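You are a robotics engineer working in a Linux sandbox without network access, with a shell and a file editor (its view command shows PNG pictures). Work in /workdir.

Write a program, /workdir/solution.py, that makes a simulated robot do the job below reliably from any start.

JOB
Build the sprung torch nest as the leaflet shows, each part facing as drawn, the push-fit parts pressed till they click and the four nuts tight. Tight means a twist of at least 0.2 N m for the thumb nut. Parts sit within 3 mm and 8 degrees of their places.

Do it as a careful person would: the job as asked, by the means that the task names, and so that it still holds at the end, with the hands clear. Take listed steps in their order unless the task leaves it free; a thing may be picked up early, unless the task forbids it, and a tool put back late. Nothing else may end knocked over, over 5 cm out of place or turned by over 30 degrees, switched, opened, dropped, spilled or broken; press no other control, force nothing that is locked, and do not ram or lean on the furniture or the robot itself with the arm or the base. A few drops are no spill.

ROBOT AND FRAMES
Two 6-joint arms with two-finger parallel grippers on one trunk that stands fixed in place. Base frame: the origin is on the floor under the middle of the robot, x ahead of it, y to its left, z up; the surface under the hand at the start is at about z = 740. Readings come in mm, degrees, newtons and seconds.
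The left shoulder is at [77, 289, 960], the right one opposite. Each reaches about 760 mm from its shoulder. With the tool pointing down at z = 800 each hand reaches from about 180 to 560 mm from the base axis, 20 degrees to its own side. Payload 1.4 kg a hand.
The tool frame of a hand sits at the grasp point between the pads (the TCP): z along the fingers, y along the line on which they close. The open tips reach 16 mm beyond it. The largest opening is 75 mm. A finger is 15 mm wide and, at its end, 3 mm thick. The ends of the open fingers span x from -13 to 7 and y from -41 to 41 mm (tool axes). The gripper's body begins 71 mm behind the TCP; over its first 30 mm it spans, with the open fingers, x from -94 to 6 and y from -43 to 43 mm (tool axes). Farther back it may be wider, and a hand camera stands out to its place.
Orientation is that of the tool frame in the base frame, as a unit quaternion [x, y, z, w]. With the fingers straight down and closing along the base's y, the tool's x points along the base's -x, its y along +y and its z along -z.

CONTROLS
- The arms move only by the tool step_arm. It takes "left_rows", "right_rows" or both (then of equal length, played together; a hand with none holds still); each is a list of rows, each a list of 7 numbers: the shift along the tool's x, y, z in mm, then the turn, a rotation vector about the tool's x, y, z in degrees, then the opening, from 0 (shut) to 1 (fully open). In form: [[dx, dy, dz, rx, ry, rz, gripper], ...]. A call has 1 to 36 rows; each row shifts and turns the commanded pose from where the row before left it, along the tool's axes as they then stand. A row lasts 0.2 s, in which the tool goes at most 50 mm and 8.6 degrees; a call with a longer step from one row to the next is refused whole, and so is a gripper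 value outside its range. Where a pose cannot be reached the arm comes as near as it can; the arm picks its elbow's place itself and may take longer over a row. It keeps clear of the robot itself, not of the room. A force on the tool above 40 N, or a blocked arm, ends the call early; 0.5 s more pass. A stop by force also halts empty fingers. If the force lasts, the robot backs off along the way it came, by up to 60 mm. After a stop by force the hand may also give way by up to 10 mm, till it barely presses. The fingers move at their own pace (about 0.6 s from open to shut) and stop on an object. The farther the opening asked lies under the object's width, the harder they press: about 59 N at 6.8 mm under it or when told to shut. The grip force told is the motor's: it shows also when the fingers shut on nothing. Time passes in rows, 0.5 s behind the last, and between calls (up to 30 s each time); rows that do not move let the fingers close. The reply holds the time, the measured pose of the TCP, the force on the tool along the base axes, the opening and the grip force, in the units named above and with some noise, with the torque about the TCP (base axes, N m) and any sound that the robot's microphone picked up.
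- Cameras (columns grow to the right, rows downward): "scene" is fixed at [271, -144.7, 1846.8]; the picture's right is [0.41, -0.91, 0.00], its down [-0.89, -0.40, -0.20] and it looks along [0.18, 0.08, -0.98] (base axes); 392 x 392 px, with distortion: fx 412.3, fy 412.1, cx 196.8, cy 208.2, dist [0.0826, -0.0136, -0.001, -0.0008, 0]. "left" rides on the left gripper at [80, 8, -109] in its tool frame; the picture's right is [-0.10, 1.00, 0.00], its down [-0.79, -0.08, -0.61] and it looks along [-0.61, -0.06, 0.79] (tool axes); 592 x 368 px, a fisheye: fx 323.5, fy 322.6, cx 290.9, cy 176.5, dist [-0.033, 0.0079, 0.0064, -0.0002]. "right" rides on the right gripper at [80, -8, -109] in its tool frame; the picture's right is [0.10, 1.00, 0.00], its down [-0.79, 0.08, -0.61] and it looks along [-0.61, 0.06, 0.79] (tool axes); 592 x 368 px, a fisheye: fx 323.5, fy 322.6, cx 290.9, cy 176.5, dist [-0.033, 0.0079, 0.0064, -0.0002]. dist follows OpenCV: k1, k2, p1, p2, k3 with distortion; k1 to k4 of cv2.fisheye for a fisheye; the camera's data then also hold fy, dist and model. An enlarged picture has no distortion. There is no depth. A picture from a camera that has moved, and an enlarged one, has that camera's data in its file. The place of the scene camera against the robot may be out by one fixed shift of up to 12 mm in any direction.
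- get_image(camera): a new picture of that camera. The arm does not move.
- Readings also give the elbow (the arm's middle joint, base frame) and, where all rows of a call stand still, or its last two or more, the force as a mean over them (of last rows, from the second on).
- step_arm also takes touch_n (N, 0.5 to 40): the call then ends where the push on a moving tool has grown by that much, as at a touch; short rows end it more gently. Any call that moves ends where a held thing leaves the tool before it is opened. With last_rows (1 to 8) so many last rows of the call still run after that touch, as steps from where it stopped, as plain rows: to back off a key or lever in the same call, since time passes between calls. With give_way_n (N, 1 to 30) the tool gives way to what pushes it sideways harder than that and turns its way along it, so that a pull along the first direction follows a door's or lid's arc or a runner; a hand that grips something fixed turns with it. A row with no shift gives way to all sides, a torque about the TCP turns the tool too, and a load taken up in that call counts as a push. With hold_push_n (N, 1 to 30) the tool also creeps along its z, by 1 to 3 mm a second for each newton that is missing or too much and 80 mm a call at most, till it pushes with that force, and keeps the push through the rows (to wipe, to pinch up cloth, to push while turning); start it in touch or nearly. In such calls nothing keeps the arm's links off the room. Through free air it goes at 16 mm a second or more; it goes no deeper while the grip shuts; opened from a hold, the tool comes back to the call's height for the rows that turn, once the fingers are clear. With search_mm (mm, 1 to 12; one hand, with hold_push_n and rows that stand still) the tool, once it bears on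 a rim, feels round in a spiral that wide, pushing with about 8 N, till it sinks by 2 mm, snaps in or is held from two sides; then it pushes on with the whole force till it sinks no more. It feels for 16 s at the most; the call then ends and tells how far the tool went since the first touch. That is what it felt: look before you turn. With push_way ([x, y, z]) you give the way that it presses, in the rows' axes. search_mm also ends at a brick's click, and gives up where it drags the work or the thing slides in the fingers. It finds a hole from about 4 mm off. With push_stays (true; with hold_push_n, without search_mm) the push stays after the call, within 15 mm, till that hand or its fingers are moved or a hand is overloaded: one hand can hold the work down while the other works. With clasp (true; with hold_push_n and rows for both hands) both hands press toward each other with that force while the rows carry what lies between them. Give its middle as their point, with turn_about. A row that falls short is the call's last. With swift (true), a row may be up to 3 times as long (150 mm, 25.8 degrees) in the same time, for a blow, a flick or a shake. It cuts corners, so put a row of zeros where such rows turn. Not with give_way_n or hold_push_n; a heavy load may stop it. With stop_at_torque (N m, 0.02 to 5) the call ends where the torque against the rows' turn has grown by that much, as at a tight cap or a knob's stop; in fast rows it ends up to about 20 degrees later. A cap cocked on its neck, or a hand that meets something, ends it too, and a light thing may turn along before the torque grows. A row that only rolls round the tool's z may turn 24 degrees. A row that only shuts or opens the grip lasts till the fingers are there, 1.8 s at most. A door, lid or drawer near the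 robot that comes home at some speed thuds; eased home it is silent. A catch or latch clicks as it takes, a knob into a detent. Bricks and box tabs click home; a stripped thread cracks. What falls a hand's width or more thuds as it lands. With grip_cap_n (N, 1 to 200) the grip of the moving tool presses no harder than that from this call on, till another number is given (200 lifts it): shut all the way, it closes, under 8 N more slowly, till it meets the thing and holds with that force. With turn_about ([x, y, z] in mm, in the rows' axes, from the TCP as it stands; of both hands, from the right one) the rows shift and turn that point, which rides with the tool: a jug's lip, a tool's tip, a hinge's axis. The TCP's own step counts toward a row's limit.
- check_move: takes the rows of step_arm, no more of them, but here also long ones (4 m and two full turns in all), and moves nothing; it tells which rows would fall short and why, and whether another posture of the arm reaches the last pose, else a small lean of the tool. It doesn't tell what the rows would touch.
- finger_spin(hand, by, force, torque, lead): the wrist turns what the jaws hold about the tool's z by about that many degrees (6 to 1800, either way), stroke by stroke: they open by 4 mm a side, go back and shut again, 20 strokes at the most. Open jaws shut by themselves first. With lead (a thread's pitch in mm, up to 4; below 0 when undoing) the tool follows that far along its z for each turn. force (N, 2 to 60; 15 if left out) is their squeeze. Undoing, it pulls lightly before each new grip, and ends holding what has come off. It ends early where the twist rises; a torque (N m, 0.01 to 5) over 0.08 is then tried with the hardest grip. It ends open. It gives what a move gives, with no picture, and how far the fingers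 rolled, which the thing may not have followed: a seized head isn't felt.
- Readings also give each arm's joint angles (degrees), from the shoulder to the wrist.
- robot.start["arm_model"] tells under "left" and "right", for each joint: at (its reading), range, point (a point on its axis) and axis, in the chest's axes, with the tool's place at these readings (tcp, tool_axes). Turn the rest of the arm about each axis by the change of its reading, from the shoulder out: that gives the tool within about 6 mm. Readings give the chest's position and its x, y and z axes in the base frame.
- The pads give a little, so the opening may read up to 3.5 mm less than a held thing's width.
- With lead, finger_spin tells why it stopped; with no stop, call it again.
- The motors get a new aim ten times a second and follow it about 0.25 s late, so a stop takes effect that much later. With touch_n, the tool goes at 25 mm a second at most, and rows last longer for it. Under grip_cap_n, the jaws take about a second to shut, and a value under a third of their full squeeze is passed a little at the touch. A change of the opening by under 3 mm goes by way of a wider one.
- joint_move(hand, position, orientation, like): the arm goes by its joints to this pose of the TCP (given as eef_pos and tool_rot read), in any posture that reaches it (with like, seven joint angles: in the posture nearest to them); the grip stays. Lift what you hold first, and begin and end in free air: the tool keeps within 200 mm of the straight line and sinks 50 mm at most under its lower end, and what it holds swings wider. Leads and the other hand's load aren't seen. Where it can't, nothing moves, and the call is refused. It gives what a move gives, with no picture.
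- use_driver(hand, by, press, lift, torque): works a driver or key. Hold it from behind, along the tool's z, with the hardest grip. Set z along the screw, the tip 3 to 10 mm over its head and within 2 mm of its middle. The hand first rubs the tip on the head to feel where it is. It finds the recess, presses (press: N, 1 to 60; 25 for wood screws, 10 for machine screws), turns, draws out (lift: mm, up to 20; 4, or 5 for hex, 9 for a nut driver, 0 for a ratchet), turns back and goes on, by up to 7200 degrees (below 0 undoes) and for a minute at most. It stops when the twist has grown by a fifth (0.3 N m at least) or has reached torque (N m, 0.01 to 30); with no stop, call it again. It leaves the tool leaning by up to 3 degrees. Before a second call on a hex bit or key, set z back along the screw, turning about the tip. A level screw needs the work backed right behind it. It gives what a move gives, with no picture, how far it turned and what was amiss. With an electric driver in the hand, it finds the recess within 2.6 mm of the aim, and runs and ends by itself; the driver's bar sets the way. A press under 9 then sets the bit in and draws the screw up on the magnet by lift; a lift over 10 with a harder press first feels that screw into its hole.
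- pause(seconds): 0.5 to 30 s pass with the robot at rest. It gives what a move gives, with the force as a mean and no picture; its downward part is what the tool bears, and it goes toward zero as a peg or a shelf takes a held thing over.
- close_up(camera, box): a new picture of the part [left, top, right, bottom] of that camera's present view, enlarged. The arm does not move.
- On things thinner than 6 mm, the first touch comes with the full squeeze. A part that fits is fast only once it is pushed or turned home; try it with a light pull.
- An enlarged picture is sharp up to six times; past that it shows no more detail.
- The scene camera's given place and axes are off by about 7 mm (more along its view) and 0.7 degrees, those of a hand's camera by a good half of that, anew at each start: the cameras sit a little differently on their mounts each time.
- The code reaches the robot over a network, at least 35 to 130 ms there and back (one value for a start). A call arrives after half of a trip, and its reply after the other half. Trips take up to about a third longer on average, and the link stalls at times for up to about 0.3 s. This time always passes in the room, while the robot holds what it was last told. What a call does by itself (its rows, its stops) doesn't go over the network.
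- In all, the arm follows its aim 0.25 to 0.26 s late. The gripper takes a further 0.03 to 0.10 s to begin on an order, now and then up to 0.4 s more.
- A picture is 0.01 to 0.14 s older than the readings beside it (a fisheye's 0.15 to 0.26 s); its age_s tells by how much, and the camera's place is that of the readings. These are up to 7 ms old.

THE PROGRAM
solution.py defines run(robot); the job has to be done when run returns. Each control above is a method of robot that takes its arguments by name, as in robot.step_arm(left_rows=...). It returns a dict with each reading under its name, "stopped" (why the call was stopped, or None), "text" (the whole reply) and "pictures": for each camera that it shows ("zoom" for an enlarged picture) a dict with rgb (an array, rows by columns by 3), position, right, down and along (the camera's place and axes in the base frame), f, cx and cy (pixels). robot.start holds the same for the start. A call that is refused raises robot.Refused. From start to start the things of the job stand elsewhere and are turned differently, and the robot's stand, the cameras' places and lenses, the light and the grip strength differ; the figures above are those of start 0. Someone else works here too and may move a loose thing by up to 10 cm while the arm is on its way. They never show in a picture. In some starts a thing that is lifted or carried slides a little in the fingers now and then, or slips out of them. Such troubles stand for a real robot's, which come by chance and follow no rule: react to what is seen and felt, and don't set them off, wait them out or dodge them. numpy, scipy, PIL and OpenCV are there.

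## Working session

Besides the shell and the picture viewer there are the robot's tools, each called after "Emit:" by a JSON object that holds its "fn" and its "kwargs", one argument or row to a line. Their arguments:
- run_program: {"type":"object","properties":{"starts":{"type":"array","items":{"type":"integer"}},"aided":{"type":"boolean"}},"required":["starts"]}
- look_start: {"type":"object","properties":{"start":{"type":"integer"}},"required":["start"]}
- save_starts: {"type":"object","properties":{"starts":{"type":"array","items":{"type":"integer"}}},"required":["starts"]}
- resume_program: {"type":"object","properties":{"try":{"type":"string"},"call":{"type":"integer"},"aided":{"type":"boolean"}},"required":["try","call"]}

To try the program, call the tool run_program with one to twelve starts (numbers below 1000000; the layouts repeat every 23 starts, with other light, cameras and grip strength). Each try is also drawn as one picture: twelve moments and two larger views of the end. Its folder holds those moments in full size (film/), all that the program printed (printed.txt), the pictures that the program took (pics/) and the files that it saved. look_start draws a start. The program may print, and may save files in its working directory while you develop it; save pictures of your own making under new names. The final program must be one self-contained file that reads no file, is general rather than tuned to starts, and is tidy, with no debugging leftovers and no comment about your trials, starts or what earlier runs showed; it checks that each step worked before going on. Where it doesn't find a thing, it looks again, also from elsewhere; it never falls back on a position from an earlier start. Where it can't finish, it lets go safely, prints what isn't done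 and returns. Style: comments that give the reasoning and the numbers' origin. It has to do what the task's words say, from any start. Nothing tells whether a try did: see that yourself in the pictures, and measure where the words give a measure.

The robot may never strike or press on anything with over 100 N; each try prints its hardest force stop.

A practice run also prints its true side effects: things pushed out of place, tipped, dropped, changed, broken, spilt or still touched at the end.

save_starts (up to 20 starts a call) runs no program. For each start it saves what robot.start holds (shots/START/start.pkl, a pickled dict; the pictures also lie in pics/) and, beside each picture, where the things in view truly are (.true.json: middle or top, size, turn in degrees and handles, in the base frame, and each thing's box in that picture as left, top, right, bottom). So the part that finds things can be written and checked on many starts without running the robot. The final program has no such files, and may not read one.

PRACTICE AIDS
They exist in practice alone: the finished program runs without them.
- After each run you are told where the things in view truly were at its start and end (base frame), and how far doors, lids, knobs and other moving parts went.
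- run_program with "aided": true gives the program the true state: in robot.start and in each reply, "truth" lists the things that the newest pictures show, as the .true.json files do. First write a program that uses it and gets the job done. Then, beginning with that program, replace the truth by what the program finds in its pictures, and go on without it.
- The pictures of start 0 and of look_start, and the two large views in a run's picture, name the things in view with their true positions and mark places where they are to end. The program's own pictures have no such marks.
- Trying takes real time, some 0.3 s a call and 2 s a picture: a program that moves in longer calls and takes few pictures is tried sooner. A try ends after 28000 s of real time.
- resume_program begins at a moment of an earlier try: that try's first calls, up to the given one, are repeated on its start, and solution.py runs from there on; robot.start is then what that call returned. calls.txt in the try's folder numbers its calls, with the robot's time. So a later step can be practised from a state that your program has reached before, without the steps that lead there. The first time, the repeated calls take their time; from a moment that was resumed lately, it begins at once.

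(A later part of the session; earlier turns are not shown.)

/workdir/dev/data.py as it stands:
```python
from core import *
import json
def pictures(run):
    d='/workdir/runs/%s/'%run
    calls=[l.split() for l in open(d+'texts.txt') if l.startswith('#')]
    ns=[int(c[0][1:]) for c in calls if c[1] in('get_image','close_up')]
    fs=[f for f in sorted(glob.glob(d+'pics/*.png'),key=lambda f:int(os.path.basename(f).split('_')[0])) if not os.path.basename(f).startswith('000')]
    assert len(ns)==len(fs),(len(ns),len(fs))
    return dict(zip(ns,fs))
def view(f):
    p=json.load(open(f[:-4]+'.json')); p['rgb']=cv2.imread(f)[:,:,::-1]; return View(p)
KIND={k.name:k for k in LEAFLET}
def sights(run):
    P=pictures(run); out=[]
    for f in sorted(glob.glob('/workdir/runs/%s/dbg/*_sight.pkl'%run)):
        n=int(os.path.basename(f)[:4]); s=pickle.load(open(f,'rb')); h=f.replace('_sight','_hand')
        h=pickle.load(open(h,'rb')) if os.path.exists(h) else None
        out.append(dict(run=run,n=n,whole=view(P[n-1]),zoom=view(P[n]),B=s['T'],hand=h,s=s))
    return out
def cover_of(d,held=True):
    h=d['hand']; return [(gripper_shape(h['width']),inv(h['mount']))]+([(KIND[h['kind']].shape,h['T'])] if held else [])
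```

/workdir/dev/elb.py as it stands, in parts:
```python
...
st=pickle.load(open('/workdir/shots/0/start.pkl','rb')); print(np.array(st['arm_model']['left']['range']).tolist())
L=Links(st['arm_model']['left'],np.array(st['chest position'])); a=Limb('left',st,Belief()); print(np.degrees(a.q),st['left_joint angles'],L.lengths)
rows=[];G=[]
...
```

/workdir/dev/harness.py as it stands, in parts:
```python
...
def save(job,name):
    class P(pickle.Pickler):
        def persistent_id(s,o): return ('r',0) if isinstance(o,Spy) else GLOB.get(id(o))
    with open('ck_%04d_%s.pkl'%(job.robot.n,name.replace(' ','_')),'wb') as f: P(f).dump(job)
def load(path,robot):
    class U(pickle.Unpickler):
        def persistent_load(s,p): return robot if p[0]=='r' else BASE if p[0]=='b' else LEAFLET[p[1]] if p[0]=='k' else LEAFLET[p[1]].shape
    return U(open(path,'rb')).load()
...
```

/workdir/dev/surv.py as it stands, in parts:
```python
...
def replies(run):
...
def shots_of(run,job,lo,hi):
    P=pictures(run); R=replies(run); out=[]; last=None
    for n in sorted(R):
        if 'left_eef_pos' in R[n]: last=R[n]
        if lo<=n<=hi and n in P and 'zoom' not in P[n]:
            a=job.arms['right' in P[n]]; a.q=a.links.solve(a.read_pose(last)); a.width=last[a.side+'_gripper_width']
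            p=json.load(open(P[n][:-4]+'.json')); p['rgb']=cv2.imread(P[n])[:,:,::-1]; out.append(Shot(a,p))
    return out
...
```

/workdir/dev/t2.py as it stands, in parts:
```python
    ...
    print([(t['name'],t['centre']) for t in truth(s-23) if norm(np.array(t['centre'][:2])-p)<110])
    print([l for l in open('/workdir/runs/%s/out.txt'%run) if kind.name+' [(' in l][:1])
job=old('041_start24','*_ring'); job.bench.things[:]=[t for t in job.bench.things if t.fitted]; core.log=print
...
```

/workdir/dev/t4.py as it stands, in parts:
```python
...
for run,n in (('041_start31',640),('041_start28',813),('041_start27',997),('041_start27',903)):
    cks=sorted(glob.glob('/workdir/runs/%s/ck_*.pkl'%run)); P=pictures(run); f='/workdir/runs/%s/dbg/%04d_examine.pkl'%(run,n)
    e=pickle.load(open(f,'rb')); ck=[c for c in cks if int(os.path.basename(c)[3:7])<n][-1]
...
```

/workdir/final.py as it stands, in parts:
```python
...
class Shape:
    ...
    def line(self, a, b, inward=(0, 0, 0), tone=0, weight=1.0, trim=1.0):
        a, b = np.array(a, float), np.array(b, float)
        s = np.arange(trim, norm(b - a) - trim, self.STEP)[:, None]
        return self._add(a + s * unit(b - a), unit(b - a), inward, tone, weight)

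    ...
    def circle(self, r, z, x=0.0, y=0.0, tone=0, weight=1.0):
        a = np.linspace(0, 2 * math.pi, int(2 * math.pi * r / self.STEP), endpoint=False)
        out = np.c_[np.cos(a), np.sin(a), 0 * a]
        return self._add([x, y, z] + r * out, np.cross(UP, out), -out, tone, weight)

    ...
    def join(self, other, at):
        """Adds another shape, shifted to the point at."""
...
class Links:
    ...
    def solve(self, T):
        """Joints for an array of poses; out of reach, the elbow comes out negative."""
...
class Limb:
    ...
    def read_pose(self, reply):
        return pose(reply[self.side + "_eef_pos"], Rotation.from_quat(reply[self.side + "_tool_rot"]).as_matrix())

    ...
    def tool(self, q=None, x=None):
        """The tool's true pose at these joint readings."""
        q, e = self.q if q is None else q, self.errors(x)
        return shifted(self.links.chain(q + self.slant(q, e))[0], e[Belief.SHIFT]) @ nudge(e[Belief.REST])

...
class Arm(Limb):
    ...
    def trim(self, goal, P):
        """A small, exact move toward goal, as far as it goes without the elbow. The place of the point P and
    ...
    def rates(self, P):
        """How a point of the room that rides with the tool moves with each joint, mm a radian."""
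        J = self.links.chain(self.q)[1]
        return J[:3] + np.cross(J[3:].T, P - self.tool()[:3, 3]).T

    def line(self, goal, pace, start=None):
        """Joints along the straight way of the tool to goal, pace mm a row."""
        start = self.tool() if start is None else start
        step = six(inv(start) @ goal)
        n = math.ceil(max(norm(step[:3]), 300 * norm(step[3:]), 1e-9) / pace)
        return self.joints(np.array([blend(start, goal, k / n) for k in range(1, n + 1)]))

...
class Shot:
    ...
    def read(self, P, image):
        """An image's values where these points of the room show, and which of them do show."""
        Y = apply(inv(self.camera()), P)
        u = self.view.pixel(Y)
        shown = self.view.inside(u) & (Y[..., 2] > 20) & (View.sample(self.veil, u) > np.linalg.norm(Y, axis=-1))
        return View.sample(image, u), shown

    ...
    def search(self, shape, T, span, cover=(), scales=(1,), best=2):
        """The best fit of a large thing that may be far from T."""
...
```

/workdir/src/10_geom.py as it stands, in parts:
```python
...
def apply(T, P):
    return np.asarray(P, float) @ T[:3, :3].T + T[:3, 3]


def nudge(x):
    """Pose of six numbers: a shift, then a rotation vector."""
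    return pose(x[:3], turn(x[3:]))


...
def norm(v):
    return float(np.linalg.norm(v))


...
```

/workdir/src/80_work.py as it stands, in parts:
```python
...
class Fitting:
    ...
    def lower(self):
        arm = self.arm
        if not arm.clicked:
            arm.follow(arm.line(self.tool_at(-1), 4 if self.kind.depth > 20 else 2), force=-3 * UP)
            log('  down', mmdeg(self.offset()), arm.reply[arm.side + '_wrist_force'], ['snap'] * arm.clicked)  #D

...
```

```bash
cd /workdir; ls abort; for s in $(seq 46 57); do echo "== $s"; grep -v '^\[' runs/042_start$s/out.txt | grep -v '^ ' | cut -c1-200; tail -1 runs/042_start$s/out.txt | cut -c1-200; done
```

```text
== 46
Trouble with the thumb nut: the thumb nut is not where it should be
[1334 2343s r3850 c240] END []
== 47
Trouble with the thumb nut: the fingers do not come to the thumb nut
Trouble with the tube: the fingers do not come to the tube
Trouble with the tube: the fingers do not come to the tube
Trouble with the tube: the right arm fell short
[1280 2328s r3794 c214] END []
== 48
Trouble with the limit switch: the fingers do not come to the sensor
Trouble with the limit switch: the sensor is not where it should be
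Trouble with the limit switch: the fingers do not come to the sensor
Trouble with the limit switch: the fingers do not come to the thumb nut
Trouble with the limit switch: the fingers do not come to the limit switch
Trouble with the stop buffer: the stop buffer stands -0.2 mm above its seat and has not clicked
Trouble with the stop buffer: the fingers do not come to the stop buffer
Trouble with the thumb nut: no hand can bring the thumb nut to its place
Trouble with the thumb nut: no hand can bring the thumb nut to its place
Trouble with the thumb nut: no hand can bring the thumb nut to its place
Trouble with the thumb nut: no hand can bring the thumb nut to its place
Trouble with the thumb nut: no hand can bring the thumb nut to its place
Trouble with the thumb nut: no hand can bring the thumb nut to its place
Trouble with the thumb nut: no hand can bring the thumb nut to its place
Traceback (most recent call last):
core.Trouble: many tries did not fit the thumb nut
[1158 2036s r2987 c236] END ['thumb nut', 'sensor', 'ring', 'tube']
== 49
Trouble with the guide bush: the fingers do not come to the guide bush
Trouble with the guide bush: the fingers do not come to the guide bush
[1218 2156s r3519 c213] END []
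== 50
Trouble with the limit switch: stopped in row 15 (right hand): the held thing left the tool; the commanded pose is now the measured one
Trouble with the plate: stopped in row 22 (left hand): the held thing left the tool; the commanded pose is now the measured one
Trouble with the plate: stopped in row 9 (left hand): the held thing left the tool; the commanded pose is now the measured one
Trouble with the plate: stopped in row 11 (right hand): the held thing left the tool; the commanded pose is now the measured one
[1382 2557s r4076 c270] END []
== 51
Trouble with the limit switch: the fingers do not come to the limit switch
Trouble with the thumb nut: the thumb nut is not where it should be
Trouble with the thumb nut: no thumb nut is to be seen
Trouble with the thumb nut: no thumb nut is to be seen
Trouble with the thumb nut: no thumb nut is to be seen
Trouble with the thumb nut: no thumb nut is to be seen
Trouble with the thumb nut: no thumb nut is to be seen
Trouble with the thumb nut: no thumb nut is to be seen
Traceback (most recent call last):
core.Trouble: many tries did not fit the thumb nut
[1433 2568s r3863 c231] END ['thumb nut', 'sensor', 'ring', 'tube']
== 52
[1214 2206s r3533 c206] END []
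== 53
[1083 1982s r3219 c191] END []
== 54
Trouble with the limit switch: the fingers do not come to the limit switch
Trouble with the thumb nut: stopped in row 4 (right hand): the force on the tool passed its limit at 40 N (the readings are from after the stop); the commanded pose is now the measured one
Trouble with the sensor: stopped in row 18 (right hand): the arm was blocked (arm near the robot's body); the commanded pose is now the measured one
Trouble with the sensor: the right arm fell short
Trouble with the sensor: the right arm fell short
Trouble with the sensor: the right arm fell short
Trouble with the sensor: the right arm fell short
Trouble with the sensor: the right arm fell short
Trouble with the sensor: the right arm fell short
Traceback (most recent call last):
core.Trouble: many tries did not fit the sensor
[1169 2146s r3289 c197] END ['sensor', 'ring', 'tube']
== 55
Trouble with the limit switch: the fingers do not come to the thumb nut
Trouble with the limit switch: the fingers do not come to the limit switch
[1341 2309s r3745 c225] END []
== 56
Trouble with the stop buffer: the stop buffer is not where it should be
[1158 2205s r3469 c222] END []
== 57
Trouble with the thumb nut: the fingers do not come to the thumb nut
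[1174 2214s r3601 c205] END []ls: cannot access 'abort': No such file or directory
```

```bash
cd /workdir; cp -r src src_bak6; python3 - <<'EOF'
import re,glob
for s in range(46,58):
    L=open(f'runs/042_start{s}/out.txt').read().splitlines()
    for i,l in enumerate(L):
        if 'fingers do not come' in l:
            j=max(k for k in range(i) if '] leg ' in L[k])
            print(s,re.sub(r' r\d+ c\d+','',L[j])[:130])
            print('     ',' | '.join(re.sub(r'\s+',' ',x.split(']')[-2][2:]) for x in L[j:i] if 'at grasp' in x))
            print('     ',' '.join(re.search(r' (0\.\d+) ',x)[1] for x in L[j:i] if 'in hand' in x))
import numpy as np,collections
n=collections.Counter()
for s in range(46,58):
    c=0
    for l in open(f'runs/042_start{s}/out.txt'):
        if 'at grasp' in l: c+=1
        elif c and ('width' in l or 'Trouble' in l): n[c]+=1; c=0
print(sorted(n.items()))
EOF
```

```text
47 [881 1620s] leg thumb nut right last (287,-270) h-80 t35 q[ 21  21 125  45  34 105] (574,-29) h29 t35 q[27 57 44 47 -1 -1]
      -4.03 2.19 0.09 | -2.63 2.72 0.04 | -1.71 2.75 0.19 | -1.83 1.69 0.29 | -0.53 2.27 0.27 | -0.29 2.19 0.72
      0.91 0.9 0.9 0.9 0.92 0.92
47 [1149 2101s] leg tube right [ 525. -300.] (763,-435) h-32 t70 q[-6 80 22 13 24 11] (519,-290) h-60 t70 q[18 41 90 23 67 60]
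      -3.31 0.81 -1.45 | -1.9 -2.17 1.26 | -0.86 -2.19 1.79 | -0.48 -1.96 1.16 | -0.62 -1.99 1.03 | -0.09 -1.94 1.47
      0.86 0.86 0.85 0.88 0.88 0.9
47 [1176 2142s] leg tube right [ 525. -300.] (764,-435) h-32 t70 q[-6 80 20 13 24 11] (519,-290) h-60 t70 q[18 41 90 23 67 60]
      -3.66 -0.45 0.04 |  0.93 -1.11 5.89 | -0.26 -0.54 2.63 |  0.51 -0.62 3.36 |  0.11 -0.48 2.4  | -0.52 -0.36 1.12
      0.87 0.96 0.93 0.92 0.92 0.91
48 [45 100s] leg sensor right [ 300. -125.] (716,-113) h39 t53 q[ 12  84  14  29 -22 -15] (297,-135) h100 t53 q[ 14  27 124  21 -54 -
      -2.28 0.4 0.3  |  2.02 2.34 -6.13 | -2.51 1.64 -6.34 | -0.45 0.8 -1.99 | -2.23 -0.21 -4.39 | -3.62 -0.52 -9.98
      0.78 0.72 0.68 0.65 0.67 0.72
48 [105 216s] leg sensor right [ 300. -125.] (690,-45) h36 t50 q[ 20  82  16  30 -13  -9] (297,-134) h100 t50 q[ 16  25 125  22 -50 -
       0.64 -1.82 5.77 |  1.79 -1.42 -1.06 | -0.91 -1.41 -6.15 |  -1.89 -1.4 -10.38 | -2.33 -0.82 -9.93 |  -3.39 -0.95 -10.06
      0.61 0.5 0.45 0.4 0.42 0.39
48 [151 297s] leg thumb nut left [575. 250.] (687,26) h-60 t56 q[-18  91  -2  38  32  31] (565,252) h-10 t56 q[ -5  43 106 -28   2   
      -5.85 4.28 0.91 | 1.64 1.26 5.28 | -1.04 0.27 -3.72 | -0.12 -0.34 1.61 | -0.64 0.02 -3.5  |  0.1 -0.19 -3.15
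      0.83 0.84 0.67 0.69 0.68 0.68
48 [178 345s] leg limit switch right [475. -50.] (700,-314) h-64 t53 q[  8  89 -17  66  48  62] (466,-50) h-0 t53 q[ 40  41 103 -12  
      4.56 0.65 4.23 | 1.83 0.64 5.74 | 1.37 0.21 1.84 | 1.25 0.16 4.43 |  0.36 -0.17 3.49 |  0.56 -0.12 2.44
      0.76 0.81 0.79 0.79 0.8 0.78
48 [317 585s] leg stop buffer right last (583,-115) h30 t30 q[19 57 53 38 -6 -8] (583,-115) h30 t30 q[19 57 53 38 -6 -8]
      -0.32 -1.62 -2.07 |  0.39 -1.36 -1.8  | -0.4 -1.15 -2.11 | -0.44 -0.05 -2.14 | -0.98 -0.21 -2.26 | -1.51 -0.36 -2.05
      0.8 0.87 0.84 0.94 0.96 0.97
49 [355 637s] leg guide bush right last (332,-458) h-90 t35 q[-20  22 122  22  32  67] (610,-70) h26 t35 q[23 59 45 40 -2 -1]
      -1.4 6.74 2.02 | -1.47 6.79 1.4  | -1.11 6.81 1.06 | -1.08 6.81 0.51 | -1.11 6.83 0.46 | -1.18 6.8 -0.03
      0.85 0.87 0.84 0.83 0.83 0.82
49 [379 672s] leg guide bush right last (337,-465) h-90 t35 q[-21  23 121  21  32  66] (610,-70) h26 t35 q[23 59 45 40 -2 -1]
      -2.33 6.31 2.04 | -1.99 6.37 1.71 | -1.69 6.38 1.25 | -1.6 6.36 1.03 | -1.55 6.22 0.91 | -1.5 6.23 0.91
      0.87 0.85 0.87 0.84 0.84 0.85
51 [40 104s] leg limit switch right [ 550. -250.] (677,-102) h35 t45 q[ 15  71  35  27 -15 -15] (542,-250) h-0 t45 q[  7  39 102  -9 
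      -1.04 -1.99 -3.83 | -1.45 -1.71 -6.4  | -2.13 -0.87 -7.42 | -2.5 -0.93 -8.13 | -0.68 -0.38 -4.1  | -1.36 -0.28 -4.47
      0.74 0.78 0.74 0.74 0.73 0.71
54 [24 67s] leg limit switch right [375.  75.] (401,103) h110 t25 q[ 48  60  49  55 -23 -59] (371,74) h10 t25 q[54 47 74 36 16 43]
       1.81 -0.84 -2.28 | -0.67 -1.34 -2.29 |  0.01 -0.02 -3.09 | -1.44 -1.58 -2.87 | -0.73 -0.75 -3.96 | -0.86 -1.02 -4.06
      0.84 0.85 0.86 0.85 0.84 0.85
55 [24 65s] leg thumb nut right [ 500. -350.] (713,-202) h10 t44 q[ 8 75 29 29 -1 -2] (493,-349) h-10 t44 q[ -6  32 116 -15   3   3]
      2.28 0.24 2.97 | -0.44 0.15 1.66 |  0.78 -0.35 2.02 |  0.52 -0.34 3.33 | -1. -0.54 -3.72 | -1.75 -0.46 -5.32
      0.93 0.93 0.93 0.94 0.91 0.89
55 [62 137s] leg limit switch right last (508,19) h105 t30 q[ 31  71  27  69 -29 -72] (597,-117) h4 t30 q[20 58 51 39  8 14]
      2.95 1.18 4.4  | -0.73 -0.8 -4.13 |  0.47 -0.58 -2.95 |  1.59 -0.06 1.14 | -0.48 -0.62 -2.58 |  0.02 -0.29 -4.69
      0.83 0.83 0.84 0.82 0.85 0.83
57 [827 1578s] leg thumb nut right last (314,-242) h-70 t40 q[ 28  25 121  42  38 100] (588,25) h33 t40 q[31 61 38 40 -2 -2]
      -1.87 0.16 1.07 | -0.95 0.16 1.03 | -1.03 -0.26 1.13 | -1.13 0.23 1.64 | -2.52 -0.52 0.44 | -2.58 -0.3 0.99
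      0.87 0.87 0.86 0.87 0.87 0.86
[(1, 172), (2, 62), (3, 33), (4, 12), (5, 8), (6, 16)]
```

```bash
cd /workdir; for s in 46 51; do n=$(grep -B1 -m1 'thumb nut is not where' runs/042_start$s/out.txt | head -1 | sed 's/^\[\([0-9]*\).*/\1/'); echo == $s $n; python3 dev/lg.py 042_start$s $((n-80)) $((n+75)) | cut -c1-420; done
```

```text
== 46 433
 L0.91 h0.77/2.4 (-0.5,0.7,c10.6,0°) peck s0.70/10.5 (-0.6,-0.4,c-17.5,2°) down0.8 P7:-0.7 P12:-2.7 SEATED E0.72/z0.0
386 684s guide bush right [500.  25.] (755,-378) h-10 t53 (492,20) h30 t53 | L0.80 h0.77/5.5 h0.67/1.7 put down [-0.2  0.8 -1.7  0.2 -0.2  0.1]
407 724s guide bush right last (497,23) h40 t25 (488,-62) h34 t25 | L0.91 (-1.0,1.6,c3.5,1°) peck (0.1,0.0,c-17.3,2°) down-0.0 P7:-0.7 P12:-2.0 SEATED E0.87/z-0.3
431 762s thumb nut right last (492,-288) h-0 t10 (472,-126) h24 t10 | L0.04
Trouble with the thumb nut: the thumb nut is not where it should be nest 0.56 [-0.1 -0.9 -0.8 -0.1  0.3  0.1]
463 825s stock 19
463 825s thumb nut right last (492,-288) h10 t10 (472,-127) h24 t10 | L0.43 h0.62/1.6 s0.48/1.6 (-1.0,1.7,c8.0,1°) peck (-0.3,-0.3,c-6.8,0°) down-1.0 SEATED strokes right 10 460.0 320.0 E0.98/z-0.9 0.10 0.09 0.08 0.11
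== 51 1079

Trouble with the limit switch: the fingers do not come to the limit switch 0.18 E0.91/z-0.1 0.17 0.20 0.22 0.17 E0.89/z-0.0 0.17 0.21 0.06 0.20 E0.91/z-0.0 0.14 0.14 0.14 0.11 0.18 0.16 0.18 0.19 0.11 0.15 0.10 0.14 0.19 0.20 -0.01 0.24
Trouble with the thumb nut: the thumb nut is not where it should be nest 0.71 [ 1.3 -2.5 -0.2 -0.2 -0.   0.2]
1111 1996s stock 18
1137 2044s stock 18
Trouble with the thumb nut: no thumb nut is to be seen
Trouble with the thumb nut: no thumb nut is to be seen
Trouble with the thumb nut: no thumb nut is to be seen
Trouble with the thumb nut: no thumb nut is to be seen
Trouble with the thumb nut: no thumb nut is to be seen
Trouble with the thumb nut: no thumb nut is to be seen
Traceback (most recent call last):
core.Trouble: many tries did not fit the thumb nut
```

```bash
cd /workdir; cat dev/tx.py; python3 dev/tx.py 042_start49 356 372 | cut -c1-250; echo; python3 dev/tx.py 042_start48 106 127 | cut -c1-250
```

```text
import sys,re
# tx.py run from to: compact call list
t=open('/workdir/runs/%s/texts.txt'%sys.argv[1]).read(); a,b=int(sys.argv[2]),int(sys.argv[3])
for blk in t.split('\n#')[0:]:
    blk=blk.lstrip('#'); n=int(blk.split()[0])
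    if a<=n<=b:
        head=blk.split('\n')[0]; side='left' if 'left' in head else 'right'
        if 'step_arm' not in head: continue
        g=lambda k:(re.search(side+'_'+k+r': (.*)',blk) or [0,''])[1]
        rest=[l[:70] for l in blk.split('\n') if l.startswith(('stopped','heard')) or 'reach' in l]
        print(n,side[0],re.search(r'rows.: (\d+)',head)[1],g('eef_pos'),'F',g('wrist_force'),'M',g('moment'),'w',g('gripper_width'),*rest)
356 r 28 [330.6, -449.4, 796.0] F [-0.3, 0.8, -1.2] M [-0.04, -0.03, -0.03] w 48.0
358 r 6 [333.4, -454.5, 776.6] F [0.1, 0.1, -1.5] M [-0.03, 0.02, 0.03] w 33.6
359 r 8 [334.4, -456.7, 768.2] F [0.2, 6.2, 1.2] M [-0.71, 0.08, -0.26] w 33.6
362 r 4 [334.5, -456.7, 767.6] F [0.7, 8.0, 2.3] M [-1.1, 0.17, -0.33] w 33.6
365 r 4 [334.8, -456.7, 767.3] F [0.5, 7.1, 3.2] M [-1.0, 0.16, -0.31] w 33.6
368 r 4 [334.9, -456.7, 766.6] F [-3.1, 7.0, 3.1] M [-1.07, 0.07, -0.3] w 33.6
371 r 4 [334.8, -456.8, 766.7] F [-0.2, 8.5, 3.1] M [-1.02, 0.08, -0.32] w 33.4

107 r 6 [694.5, -35.6, 796.2] F [9.5, 3.6, 0.6] M [0.0, 0.1, 0.06] w 67.4
108 r 10 [700.4, -33.6, 783.4] F [-10.2, -3.3, 2.1] M [0.05, -0.11, 0.02] w 67.4
111 r 4 [699.7, -33.1, 777.9] F [7.4, 3.1, -0.9] M [-0.03, 0.11, 0.03] w 67.4
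114 r 4 [697.3, -33.3, 773.3] F [9.1, 3.4, -1.5] M [-0.04, 0.03, -0.02] w 67.4
117 r 4 [696.3, -33.3, 769.0] F [2.8, 2.1, 0.7] M [-0.13, 0.24, -0.04] w 67.4
120 r 4 [695.8, -32.0, 769.9] F [-5.0, -2.5, 1.1] M [0.05, -0.03, -0.04] w 67.4
123 r 4 [695.4, -34.4, 769.4] F [8.5, 3.8, -2.4] M [-0.05, 0.0, 0.01] w 67.4
126 r 4 [696.9, -33.1, 771.6] F [9.9, 3.3, -2.5] M [-0.02, 0.02, 0.0] w 67.4
127 r 1 [697.0, -33.9, 770.5] F [2.1, 1.3, 0.5] M [-0.16, 0.25, -0.06] w 67.4
```

```bash
cd /workdir; python3 dev/lg.py 042_start49 350 430 | cut -c1-300; python3 - <<'EOF'
import sys; sys.path.insert(0,'/workdir/dev')
from data import *
P=pictures('042_start49')
ims=[cv2.imread('/workdir/runs/042_start49/pics/000_scene.png')]+[cv2.imread(P[n])[::-1,::-1] for n in P if n in (7,9,17,19,21) and 'zoom' not in P[n]]
print([n for n in P if n<30],[i.shape for i in ims])
EOF
ls runs/042_start49/film runs/042_start49/pics | head -30
```

```text
 E0.92/z0.0
355 637s guide bush right last (332,-458) h-90 t35 (610,-70) h26 t35 | L0.86
Trouble with the guide bush: the fingers do not come to the guide bush
379 672s guide bush right last (337,-465) h-90 t35 (610,-70) h26 t35 | L0.89
Trouble with the guide bush: the fingers do not come to the guide bush
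403 704s guide bush right last (337,-464) h-90 t40 (609,-70) h26 t40 | L0.85 (-4.7,-0.2,c12.9,1°) peck (0.1,0.6,c-18.3,1°) down-0.4 P7:-1.8 P12:-3.3 SEATED E0.69/z0.2
428 746s thumb nut right last (437,-197) h20 t25 (544,-63) h26 t25 | L0.89
[2, 4, 6, 8, 10, 13, 15, 17, 19, 21, 23, 27] [(392, 392, 3), (368, 592, 3), (368, 592, 3), (368, 592, 3)]
runs/042_start49/film:
00_0s.png
01_75s.png
02_132s.png
03_223s.png
04_356s.png
05_505s.png
06_775s.png
07_1008s.png
08_1247s.png
09_1536s.png
10_1800s.png
11_2156s.png

runs/042_start49/pics:
000_left.json
000_left.png
000_right.json
000_right.png
000_scene.json
000_scene.png
002_left.json
002_left.png
005_left.json
005_left.png
007_left.json
007_left.png
010_left.json
010_left.png
012_left.json
```

```bash
cd /workdir; python3 - <<'EOF'
import sys; sys.path.insert(0,'/workdir/dev')
from data import *
P=pictures('042_start49')
a=cv2.resize(cv2.imread('/workdir/runs/042_start49/pics/000_scene.png'),(736,736),interpolation=cv2.INTER_CUBIC)
b=np.vstack([cv2.imread(P[n])[::-1,::-1] for n in (13,15)])
cv2.imwrite('v/a.png',np.hstack([a,b]))
EOF
```

```text
(no output)
```

View /workdir/v/a.png

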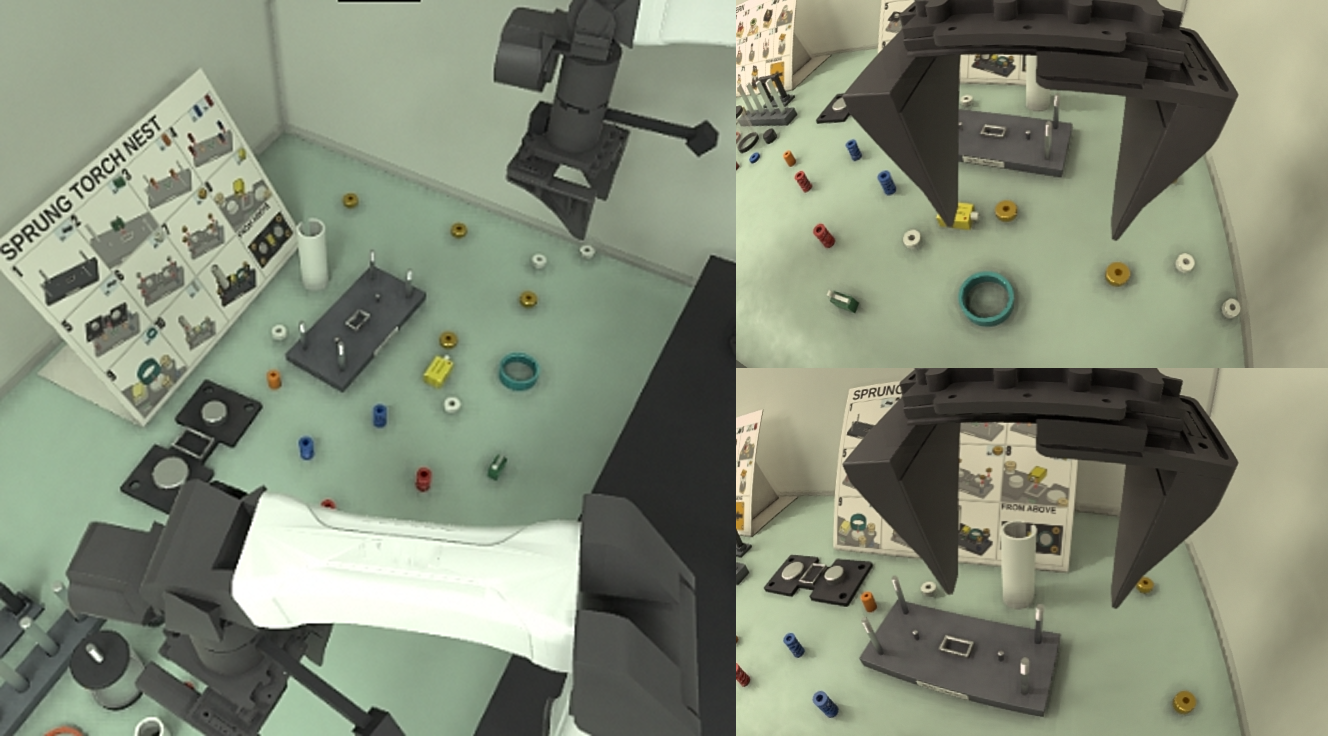

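```bash
cd /workdir; cat > dev/jq.py <<'EOF'
from surv import *
run,side,a,b=sys.argv[1],sys.argv[2],int(sys.argv[3]),int(sys.argv[4])
R=replies(run); job=load(sorted(glob.glob('/workdir/runs/%s/ck_*.pkl'%run))[0],None); arm=job.arms[side=='right']
T=open('/workdir/runs/%s/texts.txt'%run).read()
for n in range(a,b+1):
    if n in R and side+'_eef_pos' in R[n] and re.search(r'#%d step_arm'%n,T):
        r=R[n]; print(n,re.search(r'#%d step_arm \{.*?: (\d+)'%n,T)[1],r[side+'_eef_pos'],np.degrees(arm.links.solve(arm.read_pose(r))),r[side+'_joint angles'],r[side+'_wrist_force'])
EOF
cd dev; python3 jq.py 042_start48 right 105 127; python3 jq.py 042_start48 right 45 68; python3 jq.py 042_start51 right 40 62; python3 jq.py 042_start55 right 62 84;  python3 jq.py 042_start54 right 24 46; head -c 600 ../runs/042_start48/calls.txt
```

```text
107 6 [694.5, -35.6, 796.2] [22.12 74.41 28.67 23.19 -2.02  0.25] [22.1, 74.3, 0.0, 42.7, 9.3, 88.0, 0.3] [9.5, 3.6, 0.6]
108 10 [700.4, -33.6, 783.4] [22.18 79.31 21.4  25.92 -1.64  0.28] [22.2, 79.1, 0.0, 35.5, 12.0, 88.3, 0.3] [-10.2, -3.3, 2.1]
111 4 [699.7, -33.1, 777.9] [22.25 79.8  21.61 25.31 -1.55  0.44] [22.2, 79.6, 0.0, 35.8, 11.3, 88.4, 0.4] [7.4, 3.1, -0.9]
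114 4 [697.3, -33.3, 773.3] [22.3  79.78 22.37 25.08 -1.63  0.43] [22.3, 79.6, 0.0, 36.5, 11.1, 88.4, 0.4] [9.1, 3.4, -1.5]
117 4 [696.3, -33.3, 769.0] [22.34 79.85 23.2  24.21 -1.53  0.58] [22.3, 79.8, 0.0, 37.1, 10.4, 88.3, 0.5] [2.8, 2.1, 0.7]
120 4 [695.8, -32.0, 769.9] [22.4  79.68 23.4  24.12 -1.8   0.49] [22.4, 79.6, 0.0, 37.4, 10.2, 88.2, 0.5] [-5.0, -2.5, 1.1]
123 4 [695.4, -34.4, 769.4] [22.24 79.26 24.28 23.81 -1.74  0.57] [22.2, 79.1, 0.0, 38.4, 9.8, 88.2, 0.5] [8.5, 3.8, -2.4]
126 4 [696.9, -33.1, 771.6] [22.3  78.99 24.85 22.74 -1.69  0.56] [22.3, 78.8, 0.0, 39.1, 8.7, 88.4, 0.6] [9.9, 3.3, -2.5]
127 1 [697.0, -33.9, 770.5] [22.23 79.   25.08 22.48 -1.7   0.62] [22.2, 78.8, 0.0, 39.4, 8.4, 88.4, 0.5] [2.1, 1.3, 0.5]
46 7 [721.0, -106.6, 802.3] [ 13.1   74.24  29.16  21.62 -16.21 -10.6 ] [13.1, 74.3, 0.0, 42.9, 8.0, 73.7, -10.6] [6.6, 1.8, 0.0]
48 6 [718.7, -105.8, 788.3] [ 12.55  76.79  26.69  22.9  -19.78 -13.67] [12.6, 76.7, 0.0, 40.5, 9.1, 70.2, -13.7] [3.1, 0.9, -0.4]
49 8 [723.8, -103.3, 775.3] [ 12.71  81.4   20.16  24.93 -19.61 -13.75] [12.7, 81.2, 0.0, 34.3, 11.0, 70.3, -13.8] [6.4, 2.4, -1.4]
52 4 [725.0, -103.1, 770.6] [ 12.69  82.15  19.97  23.95 -19.66 -13.74] [12.7, 81.9, 0.0, 34.2, 10.0, 70.3, -13.7] [6.2, 2.7, -1.3]
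55 4 [720.0, -104.3, 770.2] [ 12.68  81.24  20.99  25.3  -19.68 -13.81] [12.7, 81.1, 0.0, 35.1, 11.3, 70.3, -13.8] [-5.5, -0.4, 0.3]
58 4 [722.1, -105.8, 775.0] [ 12.49  81.03  20.58  25.51 -19.82 -13.8 ] [12.5, 81.0, 0.0, 34.5, 11.7, 70.2, -13.8] [1.8, 0.6, -0.1]
61 4 [720.3, -106.8, 772.3] [ 12.45  81.02  20.86  25.83 -19.8  -13.85] [12.4, 80.7, 0.0, 35.3, 11.6, 70.2, -13.8] [-8.0, -1.5, 1.1]
64 4 [718.8, -105.8, 767.0] [ 12.58  80.97  22.2   24.51 -19.7  -13.77] [12.5, 80.9, 0.0, 36.1, 10.7, 70.2, -13.8] [9.5, 2.1, -1.0]
67 4 [719.3, -107.5, 766.2] [ 12.4   80.95  22.52  24.1  -19.86 -13.88] [12.4, 80.8, 0.0, 36.6, 10.1, 70.2, -13.9] [12.2, 2.3, -3.2]
68 1 [718.9, -107.6, 767.2] [ 12.4   80.46  23.37  23.63 -19.85 -13.86] [12.4, 80.4, 0.0, 37.2, 9.9, 70.1, -13.9] [3.3, 1.0, -2.1]
41 12 [680.4, -99.0, 810.9] [ 15.15  65.72  39.57  26.91 -14.89 -14.7 ] [15.2, 65.6, 0.0, 53.5, 13.0, 75.1, -14.7] [4.0, 1.4, 0.8]
43 6 [676.9, -101.3, 790.1] [ 14.8   67.67  39.85  26.1  -16.1  -15.89] [14.8, 67.7, 0.0, 53.6, 12.4, 73.8, -15.9] [-7.0, -2.2, 0.5]
44 8 [682.0, -96.4, 775.7] [ 15.14  71.52  35.35  26.96 -15.94 -15.89] [15.1, 71.5, 0.0, 49.0, 13.3, 74.1, -15.9] [-10.0, -2.5, 1.2]
47 4 [682.3, -95.4, 774.9] [ 15.31  71.54  35.6   26.44 -15.5  -15.59] [15.3, 71.6, 0.0, 49.3, 12.8, 74.6, -15.6] [11.0, 1.8, -2.4]
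50 4 [681.8, -96.6, 772.4] [ 15.18  71.74  35.68  26.37 -15.67 -15.57] [15.2, 71.6, 0.0, 49.6, 12.5, 74.3, -15.6] [4.2, 0.9, 0.6]
53 4 [681.6, -96.9, 772.4] [ 15.15  71.54  36.14  26.   -15.68 -15.57] [15.1, 71.5, 0.0, 49.8, 12.4, 74.3, -15.6] [6.6, 2.4, -2.3]
56 4 [682.8, -95.1, 776.3] [ 15.25  71.46  35.57  26.36 -15.8  -15.58] [15.3, 71.5, 0.0, 49.3, 12.6, 74.3, -15.6] [7.5, 1.1, -1.3]
59 4 [681.6, -94.4, 775.3] [ 15.35  71.38  35.88  26.29 -15.74 -15.6 ] [15.4, 71.5, 0.0, 49.3, 12.8, 74.3, -15.6] [-3.5, -0.2, 0.9]
62 4 [683.1, -94.7, 777.1] [ 15.32  71.53  35.21  26.69 -15.61 -15.55] [15.3, 71.5, 0.0, 49.2, 12.7, 74.3, -15.6] [4.7, 0.7, 0.0]
63 19 [517.0, 18.9, 798.6] [ 30.36  68.79  25.73  73.25 -29.1  -72.5 ] [30.4, 68.8, 0.0, 39.4, 59.6, 61.0, -72.6] [-7.4, -3.6, -0.7]
65 5 [517.0, 18.5, 787.0] [ 30.36  69.12  27.72  70.82 -28.96 -72.23] [30.3, 69.2, 0.0, 41.4, 57.1, 61.0, -72.1] [-0.6, -0.3, -0.6]
66 8 [516.0, 25.8, 778.1] [ 31.    70.02  28.11  68.74 -29.11 -71.39] [31.0, 70.1, 0.0, 41.6, 55.2, 61.0, -71.4] [-14.0, -7.2, 0.3]
69 4 [514.7, 24.3, 771.8] [ 30.97  70.69  28.09  68.7  -28.99 -71.4 ] [31.0, 70.7, 0.0, 41.9, 54.9, 61.0, -71.4] [-0.4, 0.8, 0.7]
72 4 [516.1, 25.8, 774.6] [ 31.09  70.52  27.83  68.64 -28.76 -71.34] [31.1, 70.5, 0.0, 41.6, 54.9, 61.2, -71.4] [10.1, 5.8, -0.6]
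75 4 [516.3, 26.5, 777.1] [ 31.1   70.49  27.37  69.07 -28.93 -71.4 ] [31.1, 70.5, 0.0, 41.1, 55.3, 61.2, -71.4] [4.0, 2.3, 0.4]
78 4 [514.1, 25.7, 773.5] [ 31.16  70.52  28.03  68.79 -28.84 -71.19] [31.2, 70.5, 0.0, 41.8, 55.0, 61.2, -71.1] [0.4, 0.0, -0.9]
81 4 [515.5, 26.6, 773.1] [ 31.16  70.62  28.    68.34 -28.87 -71.18] [31.2, 70.5, 0.0, 41.9, 54.4, 61.2, -71.2] [10.5, 5.7, -1.3]
84 4 [513.9, 25.8, 774.0] [ 31.15  70.56  27.86  69.02 -28.96 -71.38] [31.1, 70.4, 0.0, 41.9, 55.0, 61.0, -71.3] [2.2, 1.0, -0.7]
25 18 [400.7, 109.4, 799.9] [ 46.98  56.91  48.25  58.34 -23.01 -59.37] [47.0, 56.9, 0.0, 62.1, 44.5, 67.0, -59.3] [2.9, 4.1, 0.8]
27 5 [402.1, 109.6, 793.5] [ 46.75  57.65  48.41  57.68 -23.68 -61.26] [46.8, 57.6, 0.0, 62.3, 43.8, 66.4, -61.3] [-2.8, -1.9, -0.3]
28 9 [399.8, 114.0, 774.9] [ 47.34  60.24  47.68  56.17 -23.32 -60.76] [47.3, 60.2, 0.0, 61.5, 42.3, 66.7, -60.8] [0.6, 0.1, -0.3]
31 4 [397.2, 114.3, 774.3] [ 47.56  60.36  47.51  56.63 -23.33 -60.63] [47.6, 60.2, 0.0, 61.5, 42.7, 66.7, -60.6] [0.8, 0.9, 0.1]
34 4 [398.2, 114.9, 773.9] [ 47.51  60.34  47.72  56.1  -23.37 -60.6 ] [47.5, 60.2, 0.0, 61.7, 42.1, 66.7, -60.5] [-3.7, -5.4, 1.0]
37 4 [396.3, 113.6, 774.0] [ 47.59  60.2   47.87  56.52 -23.28 -60.53] [47.6, 60.2, 0.0, 61.7, 42.7, 66.7, -60.5] [0.0, -0.3, 0.2]
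40 4 [397.4, 114.7, 773.5] [ 47.6   60.15  48.18  55.78 -23.24 -60.52] [47.6, 60.2, 0.0, 61.9, 42.1, 66.7, -60.5] [4.8, 4.7, -0.6]
43 4 [397.2, 114.1, 772.7] [ 47.58  60.18  48.29  55.73 -23.22 -60.4 ] [47.6, 60.2, 0.0, 62.1, 42.0, 66.7, -60.5] [-4.6, -5.2, -0.6]
46 4 [398.1, 115.1, 773.2] [ 47.53  60.18  48.26  55.48 -23.38 -60.53] [47.6, 60.2, 0.0, 62.0, 41.7, 66.7, -60.5] [4.7, 4.4, -0.4]
1 3.5 s step_arm
2 5.9 s step_arm
3 5.9 s get_image
4 9.2 s step_arm
5 9.3 s get_image
6 12.3 s step_arm
7 12.4 s get_image
8 15.8 s step_arm
9 15.9 s get_image
10 18.7 s step_arm
11 18.8 s get_image
12 21.8 s step_arm
13 23.9 s step_arm
14 23.9 s get_image
15 27.2 s step_arm
16 27.2 s get_image
17 30.3 s step_arm
18 30.3 s get_image
19 33.8 s step_arm
20 33.9 s get_image
21 36.7 s step_arm
22 36.7 s get_image
23 60.3 s step_arm
24 60.4 s close_up
25 61.4 s close_up
26 66.8 s step_arm
27 66.9 s close_up
28 68.7 s step_arm
29 70.9 s step_arm
30 72.0 s pause
31 72.0 s close_up
32 73.8 s step_arm
```

```bash
cd /workdir/dev; cat > tr1.py <<'EOF'
from surv import *
rows=[]
for s in range(46,58):
    run='042_start%d'%s; R=replies(run); job=load(sorted(glob.glob('/workdir/runs/%s/ck_*.pkl'%run))[0],None); side=None; k=0
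    for l in open('/workdir/runs/%s/out.txt'%run):
        m=re.match(r'\[(\d+) .*?\] leg .*? (left|right) ',l)
        if m: side=m[2]; k=0
        m=re.match(r'\[(\d+) .*?\] +at grasp \[(.*?)\] \[(.*?)\]',l)
        if not m: continue
        n=int(m[1]); x=np.array(m[2].split(),float); off=np.array(m[3].split(),float); k+=1
        if norm(off[:2])<2.2 and -1.8<off[2]<1 or n+2 not in R or side+'_eef_pos' not in R[n+2]: continue
        arm=job.arms[side=='right']; Q=lambda n:arm.links.solve(arm.read_pose(R[n]))
        arm.q=Q(n-1); T=arm.tool(); goal=T@inv(nudge(np.r_[x[:3],np.radians(x[3:])])); got=[]
        arm.glide=lambda p:got.append(p[0]); arm.trim(goal,apply(T,PINCH))
        J=arm.rates(apply(T,PINCH))
        rows.append(np.r_[s,n,k,np.degrees(arm.q),np.degrees(got[0]-arm.q),np.degrees(Q(n+2)-arm.q),off,off+J@(got[0]-arm.q),off+J@(Q(n+2)-arm.q),np.degrees(Q(n-1)-Q(n-2))])
A=np.array(rows); np.save('/tmp/tr.npy',A); print(A.shape)
import matplotlib; matplotlib.use('Agg'); import matplotlib.pyplot as p
f,ax=p.subplots(2,3,figsize=(14,9))
for j,a in enumerate(ax.flat):
    a.scatter(A[:,9+j] if j!=2 else A[:,5],A[:,15+j],c=A[:,5],s=12,cmap='jet'); a.grid(); a.set_title('joint %d'%j)
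    if j!=2: a.axline((0,0),slope=1,lw=.5)
p.tight_layout(); p.savefig('/workdir/v/a.png',dpi=85)
print('before',A[:,21:24].std(0),'planned',A[:,24:27].std(0),A[:,24:27].mean(0),'got',A[:,27:30].std(0),A[:,27:30].mean(0),'during pause',A[:,30:].std(0))
EOF
python3 tr1.py
```

```text
(293, 36)Traceback (most recent call last):
  File "/workdir/dev/tr1.py", line 18, in <module>
    import matplotlib; matplotlib.use('Agg'); import matplotlib.pyplot as p
    ^^^^^^^^^^^^^^^^^
ModuleNotFoundError: No module named 'matplotlib'
```

```bash
cd /workdir/dev; cat > sc.py <<'EOF'
import cv2,numpy as np
def panel(x,y,c=None,title='',lim=None,diag=False,W=400):
    im=np.full((W,W,3),255,np.uint8); (x0,x1),(y0,y1)=lim or [(v.min(),v.max()) for v in(x,y)]
    px=lambda a,b:(int(20+(W-40)*(a-x0)/(x1-x0)),int(W-20-(W-40)*(b-y0)/(y1-y0)))
    cv2.line(im,px(x0,0),px(x1,0),(180,)*3); cv2.line(im,px(0,y0),px(0,y1),(180,)*3)
    if diag: cv2.line(im,px(-9,-9),px(9,9),(180,)*3)
    col=np.zeros((len(x),3)) if c is None else cv2.applyColorMap((255*(c-c.min())/np.ptp(c)).astype(np.uint8)[:,None],cv2.COLORMAP_JET)[:,0]*.85
    for a,b,k in zip(x,y,col): cv2.circle(im,px(a,b),2,tuple(map(int,k)),-1)
    cv2.putText(im,'%s x%.2g..%.2g y%.2g..%.2g'%(title,x0,x1,y0,y1),(4,14),0,.45,(0,0,0)); return im
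def sheet(ps,cols,f='/workdir/v/a.png'): cv2.imwrite(f,np.vstack([np.hstack(ps[i:i+cols]) for i in range(0,len(ps),cols)]))
EOF
python3 - <<'EOF'
from sc import *
np.set_printoptions(precision=2,suppress=True)
A=np.load('/tmp/tr.npy')
sheet([panel(A[:,9+j] if j!=2 else A[:,5],A[:,15+j],A[:,5],'j%d'%j,[(-1.2,1.2)]*2 if j!=2 else None,j!=2) for j in range(6)],3)
print('before',A[:,21:24].std(0),'planned',A[:,24:27].std(0),A[:,24:27].mean(0),'got',A[:,27:30].std(0),A[:,27:30].mean(0),'during pause',A[:,30:].std(0))
EOF
```

```text
before [1.86 1.85 3.04] planned [0.09 0.04 0.04] [-0.02  0.    0.  ] got [20.66 18.58  4.61] [1.44 0.78 0.08] during pause [0.04 0.1  0.21 0.17 0.07 0.05]
```

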